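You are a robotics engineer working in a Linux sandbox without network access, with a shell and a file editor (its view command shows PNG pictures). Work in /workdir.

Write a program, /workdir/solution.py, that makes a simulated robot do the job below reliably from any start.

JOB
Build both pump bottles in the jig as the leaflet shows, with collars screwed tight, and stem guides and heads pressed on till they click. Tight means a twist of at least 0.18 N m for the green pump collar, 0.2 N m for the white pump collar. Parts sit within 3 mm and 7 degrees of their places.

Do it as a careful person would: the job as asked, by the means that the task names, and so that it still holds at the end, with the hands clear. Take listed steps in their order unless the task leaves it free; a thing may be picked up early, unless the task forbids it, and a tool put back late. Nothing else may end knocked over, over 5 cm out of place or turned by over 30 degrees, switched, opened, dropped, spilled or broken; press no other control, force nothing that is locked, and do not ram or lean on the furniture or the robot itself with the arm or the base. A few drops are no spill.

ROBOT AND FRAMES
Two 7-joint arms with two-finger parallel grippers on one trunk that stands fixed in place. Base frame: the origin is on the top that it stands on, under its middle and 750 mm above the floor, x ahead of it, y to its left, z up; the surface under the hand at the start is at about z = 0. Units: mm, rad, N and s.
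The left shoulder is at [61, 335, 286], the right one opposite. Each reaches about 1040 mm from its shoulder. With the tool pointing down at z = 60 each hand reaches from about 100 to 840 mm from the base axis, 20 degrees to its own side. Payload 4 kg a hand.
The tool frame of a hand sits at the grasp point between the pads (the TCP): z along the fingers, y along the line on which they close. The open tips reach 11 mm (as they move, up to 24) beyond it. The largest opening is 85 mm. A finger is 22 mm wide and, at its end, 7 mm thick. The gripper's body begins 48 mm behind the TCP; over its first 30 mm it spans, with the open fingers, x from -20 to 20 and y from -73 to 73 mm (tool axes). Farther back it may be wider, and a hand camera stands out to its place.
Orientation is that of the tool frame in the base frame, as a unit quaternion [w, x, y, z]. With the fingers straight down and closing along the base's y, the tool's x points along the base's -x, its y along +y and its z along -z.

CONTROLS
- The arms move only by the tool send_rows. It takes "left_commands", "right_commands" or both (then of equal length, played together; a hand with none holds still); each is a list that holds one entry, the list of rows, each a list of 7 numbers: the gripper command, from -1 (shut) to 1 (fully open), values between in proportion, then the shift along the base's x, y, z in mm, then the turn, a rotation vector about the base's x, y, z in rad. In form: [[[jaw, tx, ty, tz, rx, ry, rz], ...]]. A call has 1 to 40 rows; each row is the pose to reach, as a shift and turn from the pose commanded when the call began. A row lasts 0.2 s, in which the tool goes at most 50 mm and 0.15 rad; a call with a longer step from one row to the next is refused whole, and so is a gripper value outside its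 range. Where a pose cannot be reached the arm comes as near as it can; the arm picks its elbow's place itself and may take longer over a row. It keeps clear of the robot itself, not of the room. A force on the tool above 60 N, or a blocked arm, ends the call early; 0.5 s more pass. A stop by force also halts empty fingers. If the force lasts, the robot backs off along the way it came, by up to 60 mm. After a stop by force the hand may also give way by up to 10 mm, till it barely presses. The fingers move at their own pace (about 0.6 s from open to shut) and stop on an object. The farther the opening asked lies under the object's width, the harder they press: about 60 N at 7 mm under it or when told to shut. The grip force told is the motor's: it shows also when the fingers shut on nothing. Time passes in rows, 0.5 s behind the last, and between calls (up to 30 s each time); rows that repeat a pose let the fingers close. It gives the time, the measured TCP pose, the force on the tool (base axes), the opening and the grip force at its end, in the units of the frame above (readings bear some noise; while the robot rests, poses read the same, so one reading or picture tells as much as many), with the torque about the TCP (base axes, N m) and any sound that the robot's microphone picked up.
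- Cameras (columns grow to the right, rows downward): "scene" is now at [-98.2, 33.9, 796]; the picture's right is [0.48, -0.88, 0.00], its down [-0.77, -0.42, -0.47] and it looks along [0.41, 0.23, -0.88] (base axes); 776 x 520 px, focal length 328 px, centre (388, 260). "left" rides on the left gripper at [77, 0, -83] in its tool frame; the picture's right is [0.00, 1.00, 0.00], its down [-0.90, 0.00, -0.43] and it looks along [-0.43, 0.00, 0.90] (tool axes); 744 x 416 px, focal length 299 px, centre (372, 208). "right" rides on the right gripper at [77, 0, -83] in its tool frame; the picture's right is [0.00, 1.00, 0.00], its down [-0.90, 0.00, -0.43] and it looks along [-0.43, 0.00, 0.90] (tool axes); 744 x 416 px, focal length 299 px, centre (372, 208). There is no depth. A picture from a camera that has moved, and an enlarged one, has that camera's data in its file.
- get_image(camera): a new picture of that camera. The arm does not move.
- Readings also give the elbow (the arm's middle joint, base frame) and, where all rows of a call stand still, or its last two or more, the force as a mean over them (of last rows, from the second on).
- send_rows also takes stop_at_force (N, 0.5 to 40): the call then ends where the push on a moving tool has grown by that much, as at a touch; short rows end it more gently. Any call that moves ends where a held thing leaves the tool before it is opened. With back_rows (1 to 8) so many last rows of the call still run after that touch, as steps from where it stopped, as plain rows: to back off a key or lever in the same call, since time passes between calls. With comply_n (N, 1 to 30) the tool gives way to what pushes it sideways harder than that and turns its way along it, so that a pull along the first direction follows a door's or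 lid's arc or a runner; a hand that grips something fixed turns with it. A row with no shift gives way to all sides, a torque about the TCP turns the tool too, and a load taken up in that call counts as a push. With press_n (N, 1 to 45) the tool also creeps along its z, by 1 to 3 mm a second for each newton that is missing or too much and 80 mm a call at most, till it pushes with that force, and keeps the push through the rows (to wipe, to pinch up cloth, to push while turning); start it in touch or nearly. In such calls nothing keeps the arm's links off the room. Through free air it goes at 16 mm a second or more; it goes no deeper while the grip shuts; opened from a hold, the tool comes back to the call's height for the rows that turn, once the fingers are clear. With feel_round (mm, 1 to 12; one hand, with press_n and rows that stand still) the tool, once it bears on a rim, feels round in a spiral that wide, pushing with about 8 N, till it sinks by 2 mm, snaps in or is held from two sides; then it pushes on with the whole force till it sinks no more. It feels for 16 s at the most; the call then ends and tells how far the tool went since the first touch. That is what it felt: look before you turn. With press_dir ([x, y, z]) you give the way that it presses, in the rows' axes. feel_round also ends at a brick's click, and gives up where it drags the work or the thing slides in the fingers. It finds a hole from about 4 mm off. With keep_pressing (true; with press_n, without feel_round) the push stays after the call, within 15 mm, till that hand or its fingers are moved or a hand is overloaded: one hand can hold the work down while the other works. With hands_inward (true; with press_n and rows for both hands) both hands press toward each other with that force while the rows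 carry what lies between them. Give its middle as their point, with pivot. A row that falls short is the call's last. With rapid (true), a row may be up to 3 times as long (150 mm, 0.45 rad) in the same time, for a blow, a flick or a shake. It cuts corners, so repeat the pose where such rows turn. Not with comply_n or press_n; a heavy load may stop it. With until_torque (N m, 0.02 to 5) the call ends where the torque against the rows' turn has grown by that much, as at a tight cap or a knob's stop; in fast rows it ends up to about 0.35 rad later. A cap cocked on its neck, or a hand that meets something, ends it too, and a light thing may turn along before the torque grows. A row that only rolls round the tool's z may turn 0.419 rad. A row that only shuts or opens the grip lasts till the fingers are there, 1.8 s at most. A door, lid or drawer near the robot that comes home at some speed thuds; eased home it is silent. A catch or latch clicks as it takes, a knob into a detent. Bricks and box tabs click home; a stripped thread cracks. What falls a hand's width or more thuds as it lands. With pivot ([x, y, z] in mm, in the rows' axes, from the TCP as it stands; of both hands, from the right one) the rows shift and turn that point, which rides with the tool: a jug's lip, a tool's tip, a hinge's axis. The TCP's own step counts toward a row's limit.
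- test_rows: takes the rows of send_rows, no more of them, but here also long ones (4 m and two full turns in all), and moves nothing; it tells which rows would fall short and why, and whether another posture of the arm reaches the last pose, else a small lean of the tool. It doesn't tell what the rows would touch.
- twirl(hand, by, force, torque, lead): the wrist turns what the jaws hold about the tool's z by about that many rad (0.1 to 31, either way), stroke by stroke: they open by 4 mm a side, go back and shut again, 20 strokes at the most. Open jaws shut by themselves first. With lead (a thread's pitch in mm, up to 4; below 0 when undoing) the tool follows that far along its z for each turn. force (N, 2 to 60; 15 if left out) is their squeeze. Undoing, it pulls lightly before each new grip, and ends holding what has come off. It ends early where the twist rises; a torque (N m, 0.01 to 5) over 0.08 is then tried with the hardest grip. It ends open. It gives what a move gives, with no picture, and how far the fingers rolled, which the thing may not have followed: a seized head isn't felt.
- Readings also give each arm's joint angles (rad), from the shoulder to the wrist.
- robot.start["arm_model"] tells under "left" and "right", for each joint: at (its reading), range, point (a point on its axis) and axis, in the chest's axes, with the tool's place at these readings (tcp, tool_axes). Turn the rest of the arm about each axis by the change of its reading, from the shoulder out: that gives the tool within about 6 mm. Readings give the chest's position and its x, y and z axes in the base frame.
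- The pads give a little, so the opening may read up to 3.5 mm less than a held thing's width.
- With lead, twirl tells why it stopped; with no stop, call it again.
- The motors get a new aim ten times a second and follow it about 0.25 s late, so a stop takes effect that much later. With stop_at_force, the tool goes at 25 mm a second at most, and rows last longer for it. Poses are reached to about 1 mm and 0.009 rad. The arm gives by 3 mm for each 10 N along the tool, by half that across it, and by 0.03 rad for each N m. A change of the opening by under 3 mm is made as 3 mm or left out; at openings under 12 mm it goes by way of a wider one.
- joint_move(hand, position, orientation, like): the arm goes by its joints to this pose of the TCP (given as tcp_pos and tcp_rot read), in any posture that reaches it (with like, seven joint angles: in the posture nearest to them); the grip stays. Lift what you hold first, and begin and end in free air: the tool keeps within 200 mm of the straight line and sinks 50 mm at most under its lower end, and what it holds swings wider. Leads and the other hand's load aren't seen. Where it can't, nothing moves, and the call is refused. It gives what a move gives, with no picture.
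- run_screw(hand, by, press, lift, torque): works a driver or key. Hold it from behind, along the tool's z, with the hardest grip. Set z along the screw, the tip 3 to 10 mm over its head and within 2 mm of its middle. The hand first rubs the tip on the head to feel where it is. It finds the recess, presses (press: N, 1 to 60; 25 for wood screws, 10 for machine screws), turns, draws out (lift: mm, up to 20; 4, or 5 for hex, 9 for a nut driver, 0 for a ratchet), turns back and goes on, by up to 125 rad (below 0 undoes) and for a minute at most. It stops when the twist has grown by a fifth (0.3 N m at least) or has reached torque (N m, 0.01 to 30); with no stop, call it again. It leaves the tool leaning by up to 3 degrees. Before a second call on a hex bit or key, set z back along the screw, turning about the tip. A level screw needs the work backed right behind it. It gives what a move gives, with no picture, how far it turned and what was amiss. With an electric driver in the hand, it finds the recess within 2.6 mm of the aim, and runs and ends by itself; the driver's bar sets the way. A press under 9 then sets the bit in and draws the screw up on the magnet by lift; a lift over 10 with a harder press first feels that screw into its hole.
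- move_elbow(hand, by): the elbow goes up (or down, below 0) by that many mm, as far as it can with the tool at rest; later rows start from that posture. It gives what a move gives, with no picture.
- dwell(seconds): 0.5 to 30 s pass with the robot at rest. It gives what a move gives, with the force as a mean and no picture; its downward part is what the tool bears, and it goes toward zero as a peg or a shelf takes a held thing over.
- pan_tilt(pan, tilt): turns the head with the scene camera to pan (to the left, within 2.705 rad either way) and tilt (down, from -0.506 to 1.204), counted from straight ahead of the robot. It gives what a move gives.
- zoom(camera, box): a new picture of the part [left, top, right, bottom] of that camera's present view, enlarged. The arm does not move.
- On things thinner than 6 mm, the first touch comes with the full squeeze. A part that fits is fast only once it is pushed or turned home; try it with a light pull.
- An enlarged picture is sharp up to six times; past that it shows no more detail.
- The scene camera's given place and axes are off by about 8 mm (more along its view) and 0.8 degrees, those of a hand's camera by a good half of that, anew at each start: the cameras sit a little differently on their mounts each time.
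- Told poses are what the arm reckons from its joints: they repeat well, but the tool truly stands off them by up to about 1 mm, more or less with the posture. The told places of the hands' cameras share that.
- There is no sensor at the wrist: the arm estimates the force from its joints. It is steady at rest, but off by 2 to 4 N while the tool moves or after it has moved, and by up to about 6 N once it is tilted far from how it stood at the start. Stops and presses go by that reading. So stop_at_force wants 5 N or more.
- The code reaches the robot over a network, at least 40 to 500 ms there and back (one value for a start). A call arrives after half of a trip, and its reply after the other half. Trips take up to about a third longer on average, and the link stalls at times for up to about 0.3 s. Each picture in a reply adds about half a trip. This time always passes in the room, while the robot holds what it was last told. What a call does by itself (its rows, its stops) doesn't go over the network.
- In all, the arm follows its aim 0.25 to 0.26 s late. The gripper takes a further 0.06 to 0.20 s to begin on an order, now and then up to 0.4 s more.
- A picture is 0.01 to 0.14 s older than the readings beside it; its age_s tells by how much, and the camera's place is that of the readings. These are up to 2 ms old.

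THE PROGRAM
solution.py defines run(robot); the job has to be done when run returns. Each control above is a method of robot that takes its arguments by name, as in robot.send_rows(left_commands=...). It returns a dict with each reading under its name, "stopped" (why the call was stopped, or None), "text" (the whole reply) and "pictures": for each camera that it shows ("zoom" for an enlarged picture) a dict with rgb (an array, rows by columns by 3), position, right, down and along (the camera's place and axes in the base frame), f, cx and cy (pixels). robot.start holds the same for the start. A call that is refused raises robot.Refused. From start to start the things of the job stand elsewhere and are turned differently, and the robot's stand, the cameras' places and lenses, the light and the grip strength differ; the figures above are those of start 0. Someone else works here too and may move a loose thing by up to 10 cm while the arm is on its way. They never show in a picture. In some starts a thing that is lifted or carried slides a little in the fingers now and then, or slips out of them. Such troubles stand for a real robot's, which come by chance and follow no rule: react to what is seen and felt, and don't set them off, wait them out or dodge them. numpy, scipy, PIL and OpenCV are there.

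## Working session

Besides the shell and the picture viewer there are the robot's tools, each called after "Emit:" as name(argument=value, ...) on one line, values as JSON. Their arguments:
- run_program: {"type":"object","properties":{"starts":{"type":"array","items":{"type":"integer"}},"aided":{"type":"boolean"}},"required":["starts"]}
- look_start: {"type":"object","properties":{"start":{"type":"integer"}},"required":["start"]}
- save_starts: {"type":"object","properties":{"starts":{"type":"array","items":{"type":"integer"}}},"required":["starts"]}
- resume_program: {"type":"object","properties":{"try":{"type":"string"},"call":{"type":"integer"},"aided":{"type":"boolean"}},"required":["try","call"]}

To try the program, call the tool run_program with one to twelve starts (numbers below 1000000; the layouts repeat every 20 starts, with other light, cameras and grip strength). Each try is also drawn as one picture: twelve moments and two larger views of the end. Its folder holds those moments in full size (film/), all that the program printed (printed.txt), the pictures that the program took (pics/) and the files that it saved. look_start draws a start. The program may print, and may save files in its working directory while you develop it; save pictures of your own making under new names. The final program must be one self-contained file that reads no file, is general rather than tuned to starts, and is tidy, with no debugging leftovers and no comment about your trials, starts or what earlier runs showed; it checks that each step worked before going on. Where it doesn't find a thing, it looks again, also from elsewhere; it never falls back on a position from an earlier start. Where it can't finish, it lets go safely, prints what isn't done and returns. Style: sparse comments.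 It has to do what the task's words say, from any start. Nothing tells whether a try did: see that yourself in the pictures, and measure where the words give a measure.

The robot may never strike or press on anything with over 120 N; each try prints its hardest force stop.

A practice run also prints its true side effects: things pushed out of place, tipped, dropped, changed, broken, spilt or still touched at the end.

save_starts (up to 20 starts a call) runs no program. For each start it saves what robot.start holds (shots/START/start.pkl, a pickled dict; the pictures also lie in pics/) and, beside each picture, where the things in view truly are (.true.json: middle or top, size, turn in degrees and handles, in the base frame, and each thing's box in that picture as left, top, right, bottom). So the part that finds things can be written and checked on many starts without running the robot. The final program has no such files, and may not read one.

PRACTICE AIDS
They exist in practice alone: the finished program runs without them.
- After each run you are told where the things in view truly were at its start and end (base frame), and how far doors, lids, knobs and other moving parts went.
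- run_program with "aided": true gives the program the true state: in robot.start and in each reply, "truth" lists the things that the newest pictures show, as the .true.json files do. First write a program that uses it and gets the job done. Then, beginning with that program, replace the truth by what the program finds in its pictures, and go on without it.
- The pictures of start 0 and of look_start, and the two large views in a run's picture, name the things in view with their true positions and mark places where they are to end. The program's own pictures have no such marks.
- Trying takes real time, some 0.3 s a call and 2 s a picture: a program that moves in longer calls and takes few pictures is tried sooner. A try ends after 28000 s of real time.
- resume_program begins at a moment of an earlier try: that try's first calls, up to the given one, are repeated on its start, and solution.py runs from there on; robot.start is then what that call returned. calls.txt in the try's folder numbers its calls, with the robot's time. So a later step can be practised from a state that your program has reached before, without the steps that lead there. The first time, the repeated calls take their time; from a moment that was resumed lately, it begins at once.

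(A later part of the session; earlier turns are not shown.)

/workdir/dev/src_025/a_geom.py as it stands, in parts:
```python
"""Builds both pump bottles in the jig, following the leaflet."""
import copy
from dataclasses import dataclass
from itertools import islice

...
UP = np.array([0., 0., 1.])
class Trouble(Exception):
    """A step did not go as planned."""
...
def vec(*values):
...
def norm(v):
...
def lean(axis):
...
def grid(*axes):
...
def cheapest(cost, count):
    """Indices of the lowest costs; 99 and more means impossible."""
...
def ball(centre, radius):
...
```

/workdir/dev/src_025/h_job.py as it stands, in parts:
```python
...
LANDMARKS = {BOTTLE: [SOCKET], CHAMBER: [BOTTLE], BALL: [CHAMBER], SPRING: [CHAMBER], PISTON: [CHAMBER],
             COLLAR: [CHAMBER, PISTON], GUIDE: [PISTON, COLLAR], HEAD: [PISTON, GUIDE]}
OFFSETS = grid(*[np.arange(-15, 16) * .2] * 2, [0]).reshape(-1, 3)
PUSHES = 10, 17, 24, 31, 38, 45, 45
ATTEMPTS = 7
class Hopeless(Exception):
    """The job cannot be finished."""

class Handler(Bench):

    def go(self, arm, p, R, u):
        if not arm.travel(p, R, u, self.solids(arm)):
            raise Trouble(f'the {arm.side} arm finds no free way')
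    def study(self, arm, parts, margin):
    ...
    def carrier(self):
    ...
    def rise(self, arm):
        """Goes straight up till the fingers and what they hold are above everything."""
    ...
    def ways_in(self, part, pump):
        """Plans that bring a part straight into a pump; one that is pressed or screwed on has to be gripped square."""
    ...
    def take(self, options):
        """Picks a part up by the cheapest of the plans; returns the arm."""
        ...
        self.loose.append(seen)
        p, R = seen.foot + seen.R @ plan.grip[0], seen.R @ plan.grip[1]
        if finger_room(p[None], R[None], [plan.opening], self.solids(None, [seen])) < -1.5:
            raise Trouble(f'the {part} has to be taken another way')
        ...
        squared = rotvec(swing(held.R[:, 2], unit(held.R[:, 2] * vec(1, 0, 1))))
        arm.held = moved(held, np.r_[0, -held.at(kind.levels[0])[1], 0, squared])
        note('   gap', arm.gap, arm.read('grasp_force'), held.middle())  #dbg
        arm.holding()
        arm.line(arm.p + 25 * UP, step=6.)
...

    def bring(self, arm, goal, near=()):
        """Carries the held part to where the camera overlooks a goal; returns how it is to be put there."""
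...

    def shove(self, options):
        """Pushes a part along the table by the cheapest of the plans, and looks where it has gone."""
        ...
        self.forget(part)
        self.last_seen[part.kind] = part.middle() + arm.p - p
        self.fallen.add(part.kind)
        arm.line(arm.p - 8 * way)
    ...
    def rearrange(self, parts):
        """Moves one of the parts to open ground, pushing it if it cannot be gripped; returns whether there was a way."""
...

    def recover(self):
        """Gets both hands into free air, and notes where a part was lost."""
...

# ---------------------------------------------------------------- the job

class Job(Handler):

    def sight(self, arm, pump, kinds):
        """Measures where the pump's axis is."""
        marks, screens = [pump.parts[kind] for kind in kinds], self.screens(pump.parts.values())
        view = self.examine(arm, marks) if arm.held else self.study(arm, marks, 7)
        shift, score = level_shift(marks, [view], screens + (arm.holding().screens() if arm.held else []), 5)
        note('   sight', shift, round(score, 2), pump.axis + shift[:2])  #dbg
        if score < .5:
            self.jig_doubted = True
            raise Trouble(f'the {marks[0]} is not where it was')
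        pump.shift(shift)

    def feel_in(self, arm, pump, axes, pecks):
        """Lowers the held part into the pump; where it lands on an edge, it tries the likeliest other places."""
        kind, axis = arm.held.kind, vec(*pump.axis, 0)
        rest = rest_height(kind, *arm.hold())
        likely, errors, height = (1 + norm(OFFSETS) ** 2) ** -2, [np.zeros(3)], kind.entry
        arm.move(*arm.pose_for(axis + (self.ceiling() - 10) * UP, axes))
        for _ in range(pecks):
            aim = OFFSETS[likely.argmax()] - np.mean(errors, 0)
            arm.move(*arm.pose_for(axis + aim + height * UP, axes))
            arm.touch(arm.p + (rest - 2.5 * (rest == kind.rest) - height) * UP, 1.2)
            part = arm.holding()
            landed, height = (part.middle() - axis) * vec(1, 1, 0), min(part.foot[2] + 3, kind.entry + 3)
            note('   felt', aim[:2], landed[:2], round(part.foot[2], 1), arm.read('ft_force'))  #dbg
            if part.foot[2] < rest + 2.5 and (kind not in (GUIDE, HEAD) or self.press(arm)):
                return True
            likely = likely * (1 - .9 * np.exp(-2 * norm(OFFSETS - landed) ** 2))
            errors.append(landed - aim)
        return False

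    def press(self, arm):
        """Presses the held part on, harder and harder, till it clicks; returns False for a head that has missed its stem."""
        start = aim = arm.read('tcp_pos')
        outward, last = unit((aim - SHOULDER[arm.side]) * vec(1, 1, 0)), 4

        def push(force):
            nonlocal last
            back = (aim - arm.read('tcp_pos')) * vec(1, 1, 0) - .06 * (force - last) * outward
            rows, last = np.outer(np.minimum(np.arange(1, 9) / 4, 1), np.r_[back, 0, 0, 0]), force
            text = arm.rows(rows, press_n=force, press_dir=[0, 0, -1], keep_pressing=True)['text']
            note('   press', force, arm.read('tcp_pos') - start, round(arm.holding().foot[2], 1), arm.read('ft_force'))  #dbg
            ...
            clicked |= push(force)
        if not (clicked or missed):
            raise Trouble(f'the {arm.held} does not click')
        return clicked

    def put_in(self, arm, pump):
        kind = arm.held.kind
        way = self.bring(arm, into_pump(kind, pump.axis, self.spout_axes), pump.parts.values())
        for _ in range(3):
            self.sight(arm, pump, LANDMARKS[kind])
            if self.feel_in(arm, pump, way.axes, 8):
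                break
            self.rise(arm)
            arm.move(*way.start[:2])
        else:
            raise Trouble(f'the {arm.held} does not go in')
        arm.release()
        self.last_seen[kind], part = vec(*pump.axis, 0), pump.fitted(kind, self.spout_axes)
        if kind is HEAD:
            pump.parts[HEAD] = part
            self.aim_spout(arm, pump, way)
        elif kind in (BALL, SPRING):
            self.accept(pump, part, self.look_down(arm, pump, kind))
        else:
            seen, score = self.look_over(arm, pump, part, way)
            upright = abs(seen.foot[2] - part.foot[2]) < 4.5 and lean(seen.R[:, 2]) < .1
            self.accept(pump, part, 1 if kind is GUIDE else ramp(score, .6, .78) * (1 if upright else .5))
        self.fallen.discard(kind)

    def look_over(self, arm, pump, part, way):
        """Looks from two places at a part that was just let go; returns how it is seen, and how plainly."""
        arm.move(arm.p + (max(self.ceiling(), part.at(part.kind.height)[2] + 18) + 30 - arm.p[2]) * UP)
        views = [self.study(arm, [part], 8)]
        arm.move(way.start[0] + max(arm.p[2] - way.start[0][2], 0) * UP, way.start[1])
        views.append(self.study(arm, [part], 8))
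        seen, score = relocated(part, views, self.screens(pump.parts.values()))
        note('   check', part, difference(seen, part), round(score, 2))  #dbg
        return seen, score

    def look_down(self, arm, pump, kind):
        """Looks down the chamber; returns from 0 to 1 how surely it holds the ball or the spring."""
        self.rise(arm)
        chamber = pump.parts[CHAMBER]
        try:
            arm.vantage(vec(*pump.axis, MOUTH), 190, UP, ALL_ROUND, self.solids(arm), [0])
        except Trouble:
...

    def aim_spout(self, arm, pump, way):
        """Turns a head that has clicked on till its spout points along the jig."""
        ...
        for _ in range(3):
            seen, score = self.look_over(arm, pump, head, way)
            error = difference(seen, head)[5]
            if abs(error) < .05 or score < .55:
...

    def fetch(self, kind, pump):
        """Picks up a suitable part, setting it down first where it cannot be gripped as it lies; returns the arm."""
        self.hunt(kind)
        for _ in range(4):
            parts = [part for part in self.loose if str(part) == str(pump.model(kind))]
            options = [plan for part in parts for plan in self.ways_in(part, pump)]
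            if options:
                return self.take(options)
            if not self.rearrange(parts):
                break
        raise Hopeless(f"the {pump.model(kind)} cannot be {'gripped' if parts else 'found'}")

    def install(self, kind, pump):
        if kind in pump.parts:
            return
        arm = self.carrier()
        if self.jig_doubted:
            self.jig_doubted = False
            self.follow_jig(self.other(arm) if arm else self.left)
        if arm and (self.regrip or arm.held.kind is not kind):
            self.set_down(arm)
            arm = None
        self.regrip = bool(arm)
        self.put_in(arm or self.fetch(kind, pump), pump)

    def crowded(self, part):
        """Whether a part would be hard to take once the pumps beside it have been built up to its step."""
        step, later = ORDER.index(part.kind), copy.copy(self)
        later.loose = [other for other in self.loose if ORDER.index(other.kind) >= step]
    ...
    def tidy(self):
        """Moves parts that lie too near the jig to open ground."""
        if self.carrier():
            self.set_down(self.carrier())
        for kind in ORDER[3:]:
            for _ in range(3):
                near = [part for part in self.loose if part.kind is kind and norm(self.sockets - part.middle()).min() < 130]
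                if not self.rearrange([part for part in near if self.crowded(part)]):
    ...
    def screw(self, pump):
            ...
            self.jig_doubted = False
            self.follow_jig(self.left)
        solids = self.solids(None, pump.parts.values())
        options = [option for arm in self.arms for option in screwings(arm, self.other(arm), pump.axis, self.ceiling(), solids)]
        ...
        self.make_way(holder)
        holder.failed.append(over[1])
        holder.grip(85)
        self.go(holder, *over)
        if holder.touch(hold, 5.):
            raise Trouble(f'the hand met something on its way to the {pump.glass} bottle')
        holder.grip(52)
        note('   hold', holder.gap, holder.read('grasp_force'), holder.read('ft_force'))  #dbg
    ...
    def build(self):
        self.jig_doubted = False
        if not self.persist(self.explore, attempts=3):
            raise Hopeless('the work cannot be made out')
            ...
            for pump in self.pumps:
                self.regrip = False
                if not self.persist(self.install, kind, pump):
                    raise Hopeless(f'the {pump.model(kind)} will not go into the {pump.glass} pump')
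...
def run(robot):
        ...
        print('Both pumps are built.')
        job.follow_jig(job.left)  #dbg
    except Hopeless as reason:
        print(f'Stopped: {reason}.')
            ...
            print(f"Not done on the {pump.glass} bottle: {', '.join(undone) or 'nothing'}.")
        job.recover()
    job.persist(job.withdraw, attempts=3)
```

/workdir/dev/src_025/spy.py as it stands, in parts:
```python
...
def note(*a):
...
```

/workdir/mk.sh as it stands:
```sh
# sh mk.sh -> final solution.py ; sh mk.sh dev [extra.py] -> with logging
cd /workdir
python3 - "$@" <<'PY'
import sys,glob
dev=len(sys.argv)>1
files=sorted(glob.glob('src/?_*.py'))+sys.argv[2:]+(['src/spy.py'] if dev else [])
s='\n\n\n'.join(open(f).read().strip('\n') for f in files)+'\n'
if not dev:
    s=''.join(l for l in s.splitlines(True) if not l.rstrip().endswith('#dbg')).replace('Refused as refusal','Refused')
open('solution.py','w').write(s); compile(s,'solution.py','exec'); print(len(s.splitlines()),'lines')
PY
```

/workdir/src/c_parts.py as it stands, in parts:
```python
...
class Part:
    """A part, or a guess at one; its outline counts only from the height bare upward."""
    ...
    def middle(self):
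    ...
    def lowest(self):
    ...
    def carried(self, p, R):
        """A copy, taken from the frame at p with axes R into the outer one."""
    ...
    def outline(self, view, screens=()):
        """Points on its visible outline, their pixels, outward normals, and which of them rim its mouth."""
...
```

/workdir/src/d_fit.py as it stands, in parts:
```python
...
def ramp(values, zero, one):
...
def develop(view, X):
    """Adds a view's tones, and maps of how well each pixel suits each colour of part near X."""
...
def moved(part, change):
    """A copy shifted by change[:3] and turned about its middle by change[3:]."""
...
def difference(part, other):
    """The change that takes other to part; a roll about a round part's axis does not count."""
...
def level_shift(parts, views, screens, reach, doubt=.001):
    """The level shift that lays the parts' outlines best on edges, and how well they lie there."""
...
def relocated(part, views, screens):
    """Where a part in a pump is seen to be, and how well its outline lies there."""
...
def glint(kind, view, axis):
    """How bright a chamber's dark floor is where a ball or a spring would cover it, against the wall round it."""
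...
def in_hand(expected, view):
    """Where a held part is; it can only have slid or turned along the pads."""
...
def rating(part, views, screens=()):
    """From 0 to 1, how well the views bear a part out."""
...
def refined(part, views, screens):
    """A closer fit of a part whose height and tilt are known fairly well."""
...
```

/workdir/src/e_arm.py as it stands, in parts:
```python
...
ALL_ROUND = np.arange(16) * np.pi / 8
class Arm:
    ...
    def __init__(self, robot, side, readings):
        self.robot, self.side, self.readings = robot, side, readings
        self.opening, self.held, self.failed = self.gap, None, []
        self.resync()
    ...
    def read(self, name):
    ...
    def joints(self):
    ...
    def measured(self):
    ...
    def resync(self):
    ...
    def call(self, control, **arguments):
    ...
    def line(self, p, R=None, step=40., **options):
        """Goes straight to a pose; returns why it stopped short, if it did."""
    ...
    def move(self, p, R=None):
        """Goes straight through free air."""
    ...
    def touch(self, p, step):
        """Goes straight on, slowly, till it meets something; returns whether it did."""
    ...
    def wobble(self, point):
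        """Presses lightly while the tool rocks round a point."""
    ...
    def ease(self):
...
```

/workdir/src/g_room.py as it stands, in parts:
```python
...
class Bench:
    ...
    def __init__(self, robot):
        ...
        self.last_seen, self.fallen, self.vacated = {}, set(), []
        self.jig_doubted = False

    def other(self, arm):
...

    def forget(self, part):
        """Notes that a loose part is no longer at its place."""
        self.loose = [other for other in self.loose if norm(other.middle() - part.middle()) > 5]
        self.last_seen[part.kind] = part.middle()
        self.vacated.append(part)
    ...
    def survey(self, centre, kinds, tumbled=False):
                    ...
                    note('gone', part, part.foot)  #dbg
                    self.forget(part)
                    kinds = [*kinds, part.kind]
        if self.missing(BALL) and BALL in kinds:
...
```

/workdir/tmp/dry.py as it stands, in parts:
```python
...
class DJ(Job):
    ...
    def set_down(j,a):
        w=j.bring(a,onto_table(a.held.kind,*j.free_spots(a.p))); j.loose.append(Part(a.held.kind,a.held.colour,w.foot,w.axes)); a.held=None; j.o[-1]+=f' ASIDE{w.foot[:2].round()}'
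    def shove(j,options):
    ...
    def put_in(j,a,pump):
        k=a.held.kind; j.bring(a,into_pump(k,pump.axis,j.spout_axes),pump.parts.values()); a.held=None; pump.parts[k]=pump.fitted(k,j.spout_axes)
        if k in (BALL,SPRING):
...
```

```bash
cd /workdir && python3 - <<'PY'
import re
p='src/h_job.py'; s=open(p).read()
def rep(a,b,n=1):
    global s
    assert s.count(a)==n,(a,s.count(a))
    s=s.replace(a,b)
def between(a,b,new):
    global s
    i=s.index(a); j=s.index(b,i)
    s=s[:i]+new+s[j:]
rep("OFFSETS = grid(*[np.arange(-15, 16) * .2] * 2, [0]).reshape(-1, 3)","OFFSETS = grid(*[np.arange(-28, 29) * .25] * 2, [0]).reshape(-1, 3)")
rep('''class Handler(Bench):

''','''class Handler(Bench):
    attempt, upset = 0, False

''')
between("        self.forget(part)\n        self.last_seen[kind], screens","        p, R = seen.foot + seen.R @ plan.grip[0]",'''        listed, screens = self.at_place(part)[0], self.screens(self.at_place(part))
        seen = refined(part, views, screens)
        note('take', part, arm.side, 'cost %.1f slant %.2f' % (plan.cost, lean(-plan.grip[1][:, 2])), plan.opening, seen.foot, difference(seen, part), round(rating(seen, views, screens), 2))  #dbg
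        if rating(seen, views, screens) < (.2 if kind is BALL else .42):
            arm.failed.pop()
            self.forget(part)
            raise Trouble(f'the {part} is not where it was')
        listed.foot, listed.R = seen.foot, seen.R
''')
rep("self.solids(None, [seen])) < -1.5","self.solids(None, [listed])) < -1.5")
rep('''        arm.held = moved(held, np.r_[0, -held.at(kind.levels[0])[1], 0, squared])
''','''        arm.held = moved(held, np.r_[0, -held.at(kind.levels[0])[1], 0, squared])
        arm.grip_height = plan.grip[0][2]
''')
between("    def bring(self","    def shove(self",'''    def bring(self, arm, goals, near=()):
        """Carries the held part to where the camera overlooks the first goal it can reach; returns how it is to be put there."""
        for goal in goals:
            way = placing(arm, arm.held.kind, arm.hold(), goal, self.ceiling(), self.solids(None, near), arm.joints())
            if way:
                self.make_way(arm)
                self.go(arm, *way.start)
                return way
        raise Trouble(f'the {arm.held} cannot be put down with this grip')

    def examine(self, arm, marks):
        """A picture of the marks and of any held part, whose place in the hand it measures."""
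        if not arm.held:
            return self.study(arm, marks, 7)
        view = self.study(arm, marks + [arm.holding()], 7)
        p, R = view.hand
        part = in_hand(arm.held.carried(p, R), view)
        arm.held = part.carried(-R.T @ p, R.T)
        view.screens += part.screens()
        return view

    def set_down(self, arm):
        """Puts the held part on a free spot of the table."""
        spots = self.free_spots(arm.p)
        way = self.bring(arm, [onto_table(arm.held.kind, *spots, slants) for slants in (None, LYING, LEANING)])
        self.examine(arm, [])
        p, R = arm.pose_for(way.foot, way.axes)
        arm.move(vec(*p[:2], arm.p[2]), R)
        arm.move(p + 30 * UP)
        arm.touch(p - 4 * UP, 2.)
        note('   set down', arm.held, arm.holding().foot, way.foot, way.axes[:, 2])  #dbg
        if arm.holding().foot[2] > way.foot[2] + 8:
            self.fittings.setdefault('unknown', []).append(ball(arm.holding().middle() - 20 * UP, 20))
            raise Trouble(f'something lies under the {arm.held}')
        part = arm.release()
        part.foot[2] -= part.lowest()
        self.last_seen[part.kind] = part.middle()
        if abs(np.sin(2 * lean(way.axes[:, 2]))) < .1:
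            self.loose.append(part)
        self.rise(arm)

''')
rep('''        self.last_seen[part.kind] = part.middle() + arm.p - p
''','''        self.last_seen[part.kind] += arm.p - p
''')
between("    def recover(self","# ---------------------------------------------------------------- the job",'''    def part_arms(self):
        """Where both arms are out, parks the one that can go first."""
        for arm in self.arms:
            if not (self.left.parked() or self.right.parked()):
                with suppress(Trouble):
                    self.make_way(arm)

    def recover(self):
        """Gets both hands into free air, and notes where a part was lost."""
        for arm in sorted(self.arms, key=lambda arm: -arm.p[2]):
            arm.call('dwell', seconds=.5)
            arm.resync()
            if arm.held and not arm.holds():
                self.last_seen[arm.held.kind], arm.held = arm.p, None
            if not arm.held and arm.read('grasp_force') > 4:
                arm.ease()
                arm.grip(min(arm.gap + 14, 85))
            self.rise(arm)
        self.part_arms()
        self.upset = False

    def persist(self, step, *arguments, attempts=ATTEMPTS):
        """Repeats a step till it works, getting the hands clear in between; returns whether it did."""
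        for arm in self.arms:
            arm.failed = []
        for attempt in range(attempts):
            self.attempt = attempt
            try:
                if self.upset:
                    self.recover()
                step(*arguments)
                return True
            except (Trouble, self.robot.Refused, ValueError, cv2.error) as trouble:
                print(trouble)
                note('TROUBLE', '' if isinstance(trouble, Trouble) else traceback.format_exc())  #dbg
                self.upset = True
        return False


''')
between("    def sight(self","    def press(self",'''    def sight(self, arm, pump, kinds):
        """Measures where the pump's axis is, stepping aside if the hand hides it."""
        marks, screens = [pump.parts[kind] for kind in kinds], self.screens(pump.parts.values())
        views = [self.examine(arm, marks)]

        def hidden():
            return sum(len(mark.outline(view, screens)[0]) for mark in marks for view in views) < 45
        if hidden():
            p, sides = arm.p, arm.p + np.outer([70, -70], arm.R[:, 1])
            cost = arm.paths(np.stack([[p, p], sides]), np.stack([arm.R] * 2), arm.gap, self.solids(arm))[1]
            for side in sides[cheapest(cost + sides[:, :2].sum(1) / 500, 1)]:
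                arm.move(side)
                views.append(self.examine(arm, marks))
                arm.move(p)
        shift, score = level_shift(marks, views, screens, 5, .02)
        note('   sight', shift, round(score, 2), pump.axis + shift[:2], [sum(len(mark.outline(view, screens)[0]) for mark in marks) for view in views])  #dbg
        if hidden():
            return
        if score < .5:
            self.jig_doubted = True
            raise Trouble(f'the {marks[0]} is not where it was')
        pump.shift(shift * (.4 if BOTTLE in kinds else 1))

    def feel_in(self, arm, pump, axes, pecks):
        """Lowers the held part into the pump; where it lands on an edge, it tries the likeliest other places."""
        kind, axis = arm.held.kind, vec(*pump.axis, 0)
        rest = rest_height(kind, *arm.hold())

        def lower():
            arm.touch(arm.p + (rest - 2.5 * (rest == kind.rest) - arm.holding().foot[2]) * UP, 1.2)
            return arm.holding().foot[2] < rest + 2.5
        arm.move(*arm.pose_for(axis + (self.ceiling() - 10) * UP, axes))
        likely = (1 + (norm(OFFSETS) ** 2 + (OFFSETS @ arm.R[:, 1]) ** 2) / 2) ** -2
        errors, height = [np.zeros(3)], kind.entry
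        for _ in range(pecks):
            aim = OFFSETS[likely.argmax()] - np.mean(errors, 0)
            arm.move(*arm.pose_for(axis + aim + height * UP, axes))
            entered, part = lower(), arm.holding()
            landed, height = (part.middle() - axis) * vec(1, 1, 0), min(part.foot[2] + 3, kind.entry + 3)
            note('   felt', aim[:2], landed[:2], round(part.foot[2], 1), arm.read('ft_force'))  #dbg
            if not entered and kind in (CHAMBER, COLLAR):
                arm.wobble(axis + landed + NECK * UP)
                note('   wobbled', arm.holding().foot - axis, arm.read('ft_force'))  #dbg
                sunk = arm.holding().foot[2]
                entered = sunk < rest + 2.5 or (sunk < part.foot[2] - 3 and lower())
                if not entered:
                    arm.line(arm.p + (height - arm.holding().foot[2]) * UP, step=10.)
            if entered and (kind not in (GUIDE, HEAD) or self.press_on(arm, pump)):
                return True
            likely = likely * (1 - .9 * np.exp(-.5 * (norm(OFFSETS - landed) / (.5 + .15 * norm(landed))) ** 2))
            errors.append(landed - aim)
        return False

    def press_on(self, arm, pump):
        """Presses the held part on, with a fresh grip if it has slid; returns False for a head that has missed its stem."""
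        for _ in range(2):
            clicked, missed = self.press(arm)
            if clicked or missed:
                return clicked
            part = arm.release()
            part.foot = vec(*pump.axis, part.kind.rest)
            arm.line(vec(*arm.p[:2], part.foot[2] + arm.grip_height))
            arm.grip(0)
            p, R = arm.measured()
            arm.held = part.carried(-R.T @ p, R.T)
        raise Trouble(f'the {arm.held} does not click')

''')
rep('''"""Presses the held part on, harder and harder, till it clicks; returns False for a head that has missed its stem."""''','''"""Pushes harder and harder; returns whether it clicked, and whether it stood on an edge."""''')
rep('''        if not (clicked or missed):
            raise Trouble(f'the {arm.held} does not click')
        return clicked
''','''        return clicked, missed
''')
between("    def put_in(self","    def aim_spout(self",'''    def put_in(self, arm, pump):
        kind = arm.held.kind
        way = self.bring(arm, [into_pump(kind, pump.axis, self.spout_axes)], pump.parts.values())
        for pecks in (7, 20):
            self.sight(arm, pump, LANDMARKS[kind])
            if self.feel_in(arm, pump, way.axes, pecks):
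                break
            self.rise(arm)
            arm.move(*way.start[:2])
        else:
            raise Trouble(f'the {arm.held} does not go in')
        arm.release()
        self.last_seen[kind], part = vec(*pump.axis, 0), pump.fitted(kind, self.spout_axes)
        if kind in (GUIDE, HEAD):
            pump.parts[kind] = part
            self.rise(arm) if kind is GUIDE else self.aim_spout(arm, pump, way)
        elif (self.look_down(arm, pump, kind) if kind in (BALL, SPRING) else self.seated(pump, part, self.look_over(arm, part, way))) < .62:
            raise Trouble(f'the {part} has not stayed in its place')
        pump.parts[kind] = part
        self.fallen.discard(kind)

    def look_over(self, arm, part, way):
        """Pictures from two places of a part that was just let go."""
        arm.move(arm.p + (max(self.ceiling(), part.at(part.kind.height)[2] + 18) + 30 - arm.p[2]) * UP)
        views = [self.study(arm, [part], 8)]
        arm.move(way.start[0] + max(arm.p[2] - way.start[0][2], 0) * UP, way.start[1])
        return views + [self.study(arm, [part], 8)]

    def seated(self, pump, part, views):
        """From 0 to 1, how plainly the views show a part upright in its place."""
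        seen, score = relocated(part, views, self.screens(pump.parts.values()))
        note('   check', part, difference(seen, part), round(score, 2))  #dbg
        return score * (abs(seen.foot[2] - part.foot[2]) < 4.5 and lean(seen.R[:, 2]) < .1)

    def look_down(self, arm, pump, kind):
        """Looks down the chamber; returns from 0 to 1 how plainly it holds the ball or the spring."""
        self.rise(arm)
        chamber = pump.parts[CHAMBER]
        try:
            self.make_way(arm)
            arm.vantage(vec(*pump.axis, MOUTH), 190, UP, ALL_ROUND, self.solids(arm), [0])
        except Trouble:
            arm = self.other(arm)
            self.make_way(arm)
            arm.vantage(vec(*pump.axis, MOUTH), 190, UP, ALL_ROUND, self.solids(arm), [0])
        view = self.study(arm, [chamber], 8)
        shine = glint(kind, view, pump.axis + level_shift([chamber], [view], (), 3)[0][:2])
        note('   bore', kind.name, round(shine, 2))  #dbg
        return ramp(shine, .35, .85) if kind is BALL else ramp(shine, .2, .47)

    def turned_up_in(self, pump, kind):
        """Whether a part that went missing over the pump is in its place after all."""
        if kind in (GUIDE, HEAD) or not self.missing(kind) or norm(self.last_seen.get(kind, UP)[:2] - pump.axis) > 60:
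            return False
        part, arm = pump.fitted(kind, self.spout_axes), self.arms[int(pump is self.pumps[1])]
        if kind in (BALL, SPRING):
            return self.look_down(arm, pump, kind) > .62
        sure = self.seated(pump, part, self.views_of(arm, part.middle(), (50, 50)))
        if .55 < sure < .75:
            self.hunt(kind, 3)
        return sure > .55 and bool(self.missing(kind))

''')
rep("            seen, score = self.look_over(arm, pump, head, way)\n","            seen, score = relocated(head, self.look_over(arm, head, way), self.screens(pump.parts.values()))\n            note('   spout', difference(seen, head), round(score, 2))  #dbg\n")
between("    def fetch(self","    def crowded(self",'''    def fetch(self, kind, pump):
        """Picks up a suitable part, setting it down first where it cannot be gripped as it lies; returns the arm."""
        for _ in range(4):
            self.hunt(kind)
            parts = [part for part in self.loose if str(part) == str(pump.model(kind))]
            if not parts:
                raise Hopeless(f'the {pump.model(kind)} cannot be found')
            options = [plan for part in parts for plan in self.ways_in(part, pump)]
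            if options:
                return self.take(options)
            if not self.rearrange(parts):
                break
        self.forget(parts[0])
        raise Trouble(f'the {parts[0]} cannot be gripped')

    def install(self, kind, pump):
        arm = self.carrier()
        if kind in pump.parts:
            return
        self.follow_jig(self.other(arm) if arm else self.left)
        if arm and (self.attempt % 2 == 0 or arm.held.kind is not kind):
            self.set_down(arm)
        elif not arm and self.attempt and self.turned_up_in(pump, kind):
            pump.parts[kind] = pump.fitted(kind, self.spout_axes)
            return
        self.put_in(self.carrier() or self.fetch(kind, pump), pump)

''')
rep('''        """Moves parts that lie too near the jig to open ground."""
        if self.carrier():
            self.set_down(self.carrier())
''','''        """Looks for the parts not found yet, and moves those that lie too near the jig to open ground."""
        if self.carrier():
            self.set_down(self.carrier())
        for kind in ORDER:
            self.hunt(kind, 2)
''')
rep('''        if self.jig_doubted:
            self.jig_doubted = False
            self.follow_jig(self.left)
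        solids''','''        self.follow_jig(self.left)
        solids''')
rep("        holder.failed.append(over[1])\n","        holder.failed.append(over[1])\n        arm.failed.append(first[1])\n")
rep("holder.grip(52)","holder.grip(49.5)")
rep("        self.jig_doubted = False\n        if not self.persist(self.explore","        if not self.persist(self.explore")
rep("                self.regrip = False\n","")
rep('''        arm = self.carrier()
        if arm:
            self.set_down(arm)
        for arm in self.arms:
''','''        if self.carrier():
            self.set_down(self.carrier())
        self.part_arms()
        for arm in self.arms:
''')
rep("        job.follow_jig(job.left)  #dbg\n","")
rep("        job.recover()\n","        job.upset = True\n")
open(p,'w').write(s)

p='src/g_room.py'; s=open(p).read()
rep('''    def forget(self, part):
        """Notes that a loose part is no longer at its place."""
        self.loose = [other for other in self.loose if norm(other.middle() - part.middle()) > 5]
''','''    def at_place(self, part):
        return [other for other in self.loose if norm(other.middle() - part.middle()) < 5]

    def forget(self, part):
        """Notes that a loose part is no longer at its place."""
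        self.loose = [other for other in self.loose if other not in self.at_place(part)]
''')
open(p,'w').write(s)
p='src/a_geom.py'; s=open(p).read()
rep("import copy\n","import copy\nfrom contextlib import suppress\n")
open(p,'w').write(s)
p='src/e_arm.py'; s=open(p).read()
rep("self.opening, self.held, self.failed = self.gap, None, []","self.opening, self.held, self.grip_height, self.failed = self.gap, None, 0., []")
open(p,'w').write(s)
PY
sh mk.sh dev; python3 -m pyflakes solution.py 2>/dev/null | head
cat > tmp/b2.py <<'E'
from tmp.rp import *
import tmp.rp as m
m.note=lambda *a:None
for d in sorted(glob.glob('runs/%s_*'%sys.argv[1])):
    txt=open(d+'/out.txt').read(); r=None; o=[]
    for k in re.finditer(r'\[(\d+) \d+s\]\s+bore (\w+) ([\d.]+)',txt):
        r=r or Replay(d); v=r.view(int(k.group(1))-1)
        ax=vec(*map(float,re.findall(r'sight \[.*?\] [\d.]+ \[(.*?)\]',txt[:k.start()])[-1].split()))
        ch=Part(CHAMBER,'cream',vec(*ax,17),np.eye(3),113.); develop(v,ch.middle())
        ax=ax+level_shift([ch],[v],(),3)[0][:2]
        o.append('%s %.2f/%.2f'%(k.group(2)[:4],glint(BALL,v,ax),glint(SPRING,v,ax)))
    print(d[-3:],' | '.join(o))
E
OMP_NUM_THREADS=1 python3 -m tmp.b2 025
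```

```text
2113 lines
200 ball 1.04/0.21 | ball 1.03/0.22 | spri 1.01/0.80 | spri 0.87/0.51
201 ball 1.00/0.21 | ball 1.03/0.19 | spri 0.98/0.77 | spri 0.95/0.59
203 ball 1.02/0.21 | ball 1.02/0.22 | spri 0.96/0.74 | spri 1.03/0.67
205 ball 1.05/0.23 | ball 1.02/0.21 | spri 0.90/0.60 | spri 1.00/0.67
206 
208 ball 1.05/0.22 | ball 1.06/0.21 | spri 1.01/0.88 | spri 0.96/0.73
209 ball 1.05/0.24 | ball 1.02/0.20 | spri 0.90/0.66 | spri 0.95/0.80
210 ball 1.06/0.19 | ball 1.03/0.19 | spri 0.96/0.64 | spri 0.96/0.51
211 ball 1.05/0.23 | ball 1.05/0.21 | spri 0.98/0.62 | spri 0.96/0.53
212 ball 1.06/0.22 | ball 1.06/0.23 | spri 0.92/0.69 | spri 0.96/0.67
213 ball 1.04/0.21 | ball 1.01/0.22 | spri 0.93/0.68
215 ball 1.04/0.23
```

```bash
cd /workdir && python3 - <<'PY'
p='src/h_job.py'; s=open(p).read()
a=s.index("        if kind in (GUIDE, HEAD):\n            pump.parts[kind] = part"); b=s.index("    def look_over")
s=s[:a]+'''        if kind in (BALL, SPRING):
            sure = self.look_down(arm, pump, kind)
        else:
            sure = 1 if kind in (GUIDE, HEAD) else self.seated(pump, part, self.look_over(arm, part, way))
        if sure < .62:
            raise Trouble(f'the {part} has not stayed in its place')
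        pump.parts[kind] = part
        self.fallen.discard(kind)
        if kind is HEAD:
            self.aim_spout(arm, pump, way)
        self.rise(arm)

'''+s[b:]
open(p,'w').write(s)
p='tmp/dry.py'; s=open(p).read()
s=s.replace("j.bring(a,onto_table(a.held.kind,*j.free_spots(a.p)))","j.bring(a,[onto_table(a.held.kind,*j.free_spots(a.p))])").replace("j.bring(a,into_pump(k,pump.axis,j.spout_axes),","j.bring(a,[into_pump(k,pump.axis,j.spout_axes)],")
open(p,'w').write(s)
PY
sh mk.sh dev; time bash tmp/sv.sh; grep -h "check" runs/025_*/out.txt | awk '{print $NF, $4, $5}' | sort -n | head -20
```

```text
2117 lines
023_start100 16 36s 
023_start121 16 42s blue bottle 1.2,0.2 1/0 0.55 | spring 0.5,-0.7 0/0 0.60 | green collar 0.6,0.6 16/15 0.88
023_start143 16 35s 
023_start105 16 37s blue bottle 1.2,-0.5 10/12 0.72
023_start106 16 40s 
023_start128 16 36s piston 0.3,-2.0 0/0 0.77
024_start9 16 32s 
023_start150 16 41s blue bottle 1.6,0.2 1/0 0.54 | spring 2.7,-0.2 90/90 0.72 | white collar 0.8,1.6 12/14 0.68 | white guide 1.2,0.2 13/21 0.69
023_start111 16 35s white collar 0.7,1.4 18/18 0.79 | white guide 0.5,1.2 20/24 0.82
023_start132 16 36s blue bottle 0.5,0.0 0/0 0.54 | white head 1.2,2.0 9/0 0.80
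023_start117 16 32s 
024_start15 16 30s white guide 0.4,0.3 19/22 0.83
024_start19 16 31s 
0.53 white guide
0.65 white guide
0.65 white guide
0.66 green guide
0.66 green guide
0.74 white head
0.75 green guide
0.76 piston [
0.76 piston [
0.77 green guide
0.77 white head
0.78 piston [
0.78 white head
0.8 piston [
0.8 piston [-0.32
0.81 blue bottle
0.81 chamber [-0.04
0.81 piston [
0.81 white collar
0.82 piston [-0.21
real	4m18.484s
user	7m25.191s
sys	0m13.557s
```

```bash
cd /workdir && time bash tmp/dr.sh | cut -c1-330
```

```text
100 tidied 8 | boR 2.4 s0.3 | boR 2.0 s0.8 | chR 2.0 s0.5 | chR 2.7 s0.8 | baR 2.7 | baR 2.0 | spL 3.6 s0.3 | spR 0.8 | piL 2.5 s0.5 | piR 0.8 | coR 8.2 | coR 0.3 | guR 3.1 s0.2 | guR 2.3 s0.2 | heR 2.7 s0.2 | heR 0.3 76
121 tidied 0 | boL 1.2 | boL 0.4 | chL 1.1 | chL 0.9 | baL 2.1 | baR 2.6 | spR 0.6 | spR 4.9 s1.6 | piR 0.2 | piR 0.2 | coR 1.4 s0.3 ASIDE[237. -90.] | coR 1.1 s0.2 | coR 0.2 | guR 1.5 s0.2 | guR 0.9 | heL 1.7 | heL 1.1n 65
143 tidied 4 | boL 1.6 s0.3 | boL 1.0 s0.2 | chL 1.8 s0.3 | chL 1.9 | baR 3.3 | baR 2.1 | spR 0.9 s0.3 | spL 5.6 s1.1 | piR 1.4 s0.3 | piR 0.3 | coL 1.6 s0.2 | coL 0.9 s0.2 | guR 2.2 s0.2 | guR 1.0 | heL 2.0 | heL 1.3 62
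105 tidied 8 | boR 2.4 s0.8 | boR 1.3 s0.5 | chR 1.5 s0.3 | chL 1.4 | baL 2.0 | baL 2.1 | spL 0.3 | spL 0.3 | piL 0.3 | piL 0.1 | coL 0.9 | coL 0.5 | guL 1.1 | guL 1.0 | heL 0.9 | heL 0.5 78
106 tidied 6 | boR 2.0 s0.5 | boL 1.0 | chL 1.0 | chL 0.9 | baL 2.3 | baR 2.7 | spR 0.2 | spR 4.5 s1.3 | piR 0.2 | piL 3.9 s1.1 | coL 1.5 s0.3 ASIDE[378. -90.] | coL 0.5 | coL 0.2 | guL 1.1 | guL 1.0 | heL 0.7 | heL 0.5 71
9 guR 4.3 s0.3 ASIDE[218. -70.] | tidied 11 | boR 1.3 s0.5 | boL 1.2 | chL 1.1 | chL 1.0 | baL 2.0 | baR 2.6 | spR 0.1 | spR 0.2 | piR 0.1 | piR 0.3 | coR 0.3 | coR 0.2 | guR 1.6 s0.2 | guR 1.0 | heR 2.5 | heR 0.3 85
128 coR 1.8 ASIDE[438. 210.] | tidied 18 | boR 1.2 s0.5 | boL 1.4 s0.3 | chL 1.1 | chL 1.0 | baL 2.0 | baR 2.6 | spR 0.2 | spR 6.8 s1.6 | piR 0.2 | piR 4.4 s1.1 | coR 0.3 | coR 1.5 s0.3 ASIDE[218. -90.] | coR 1.0 s0.2 | guR 1.1 | guR 1.0 | heR 0.6 | heR 0.6 79
150 SHOVEr 3.8 [-1. -0.  0.  0.  0. -1.] | tidied 19 | boL 1.1 | boL 0.5 | chL 1.1 | chL 1.0 | baL 2.7 | baR 2.7 | spR 0.9 s0.3 | spL 4.3 s1.1 | piL 0.3 | piR 5.6 s1.3 | coL 1.1 | coL 1.1 ASIDE[238. -40.] | coL 0.3 | guL 1.1 | guL 1.8 s0.3 ASIDE[338. -40.] | guL 1.1 | heL 0.7 | heL 2.7 69
111 coR 2.7 s0.2 ASIDE[218. -70.] | guR 2.0 ASIDE[438. 230.] | tidied 3 | boR 1.3 s0.5 | boL 1.0 | chL 1.1 | chL 0.9 | baL 2.0 | baR 2.6 | spR 0.2 | spR 3.4 s1.3 | piR 0.2 | piR 0.2 | coR 1.8 | coR 0.9 s0.2 | guR 2.2 s0.5 ASIDE[338. -90.] | guR 1.2 | guR 1.4 s0.2 | heR 0.5 | heR 0.3 71
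132 tidied 12 | boR 2.4 s0.5 | boL 1.8 s0.3 | chL 2.3 s0.3 | chL 3.0 | baR 3.3 | baR 2.0 | spL 3.2 s0.3 | spL 6.0 s1.1 | piL 2.0 s0.5 | piR 0.8 | coR 7.3 | coR 0.3 | guL 6.5 s0.2 | guR 1.6 | heR 5.1 s0.2 | heR 1.6 ASIDE[378. -70.] | heR 0.9 s0.2 75
117 coR 2.2 ASIDE[438. 210.] | tidied 2 | boR 1.2 s0.5 | boL 1.0 | chL 1.1 | chL 0.9 | baL 2.4 | baR 2.6 | spR 0.2 | spR 0.2 | piR 0.2 | piR 0.2 | coR 0.4 | coR 0.2 | guR 1.0 | guR 0.9 | heR 0.5 | heR 0.3 73
15 tidied 9 | boL 1.6 s0.3 | boL 0.8 | chL 1.1 | chL 0.9 | baL 2.0 | baR 2.6 | spR 0.2 | spR 0.4 | piR 0.2 | piR 0.3 | coR 2.0 | coR 0.7 | guR 1.0 | guR 1.8 s0.3 ASIDE[437. 209.] | guR 0.9 | heR 1.5 | heR 1.7 s0.2 89
real	7m36.872s
user	13m50.955s
sys	0m53.533s
```

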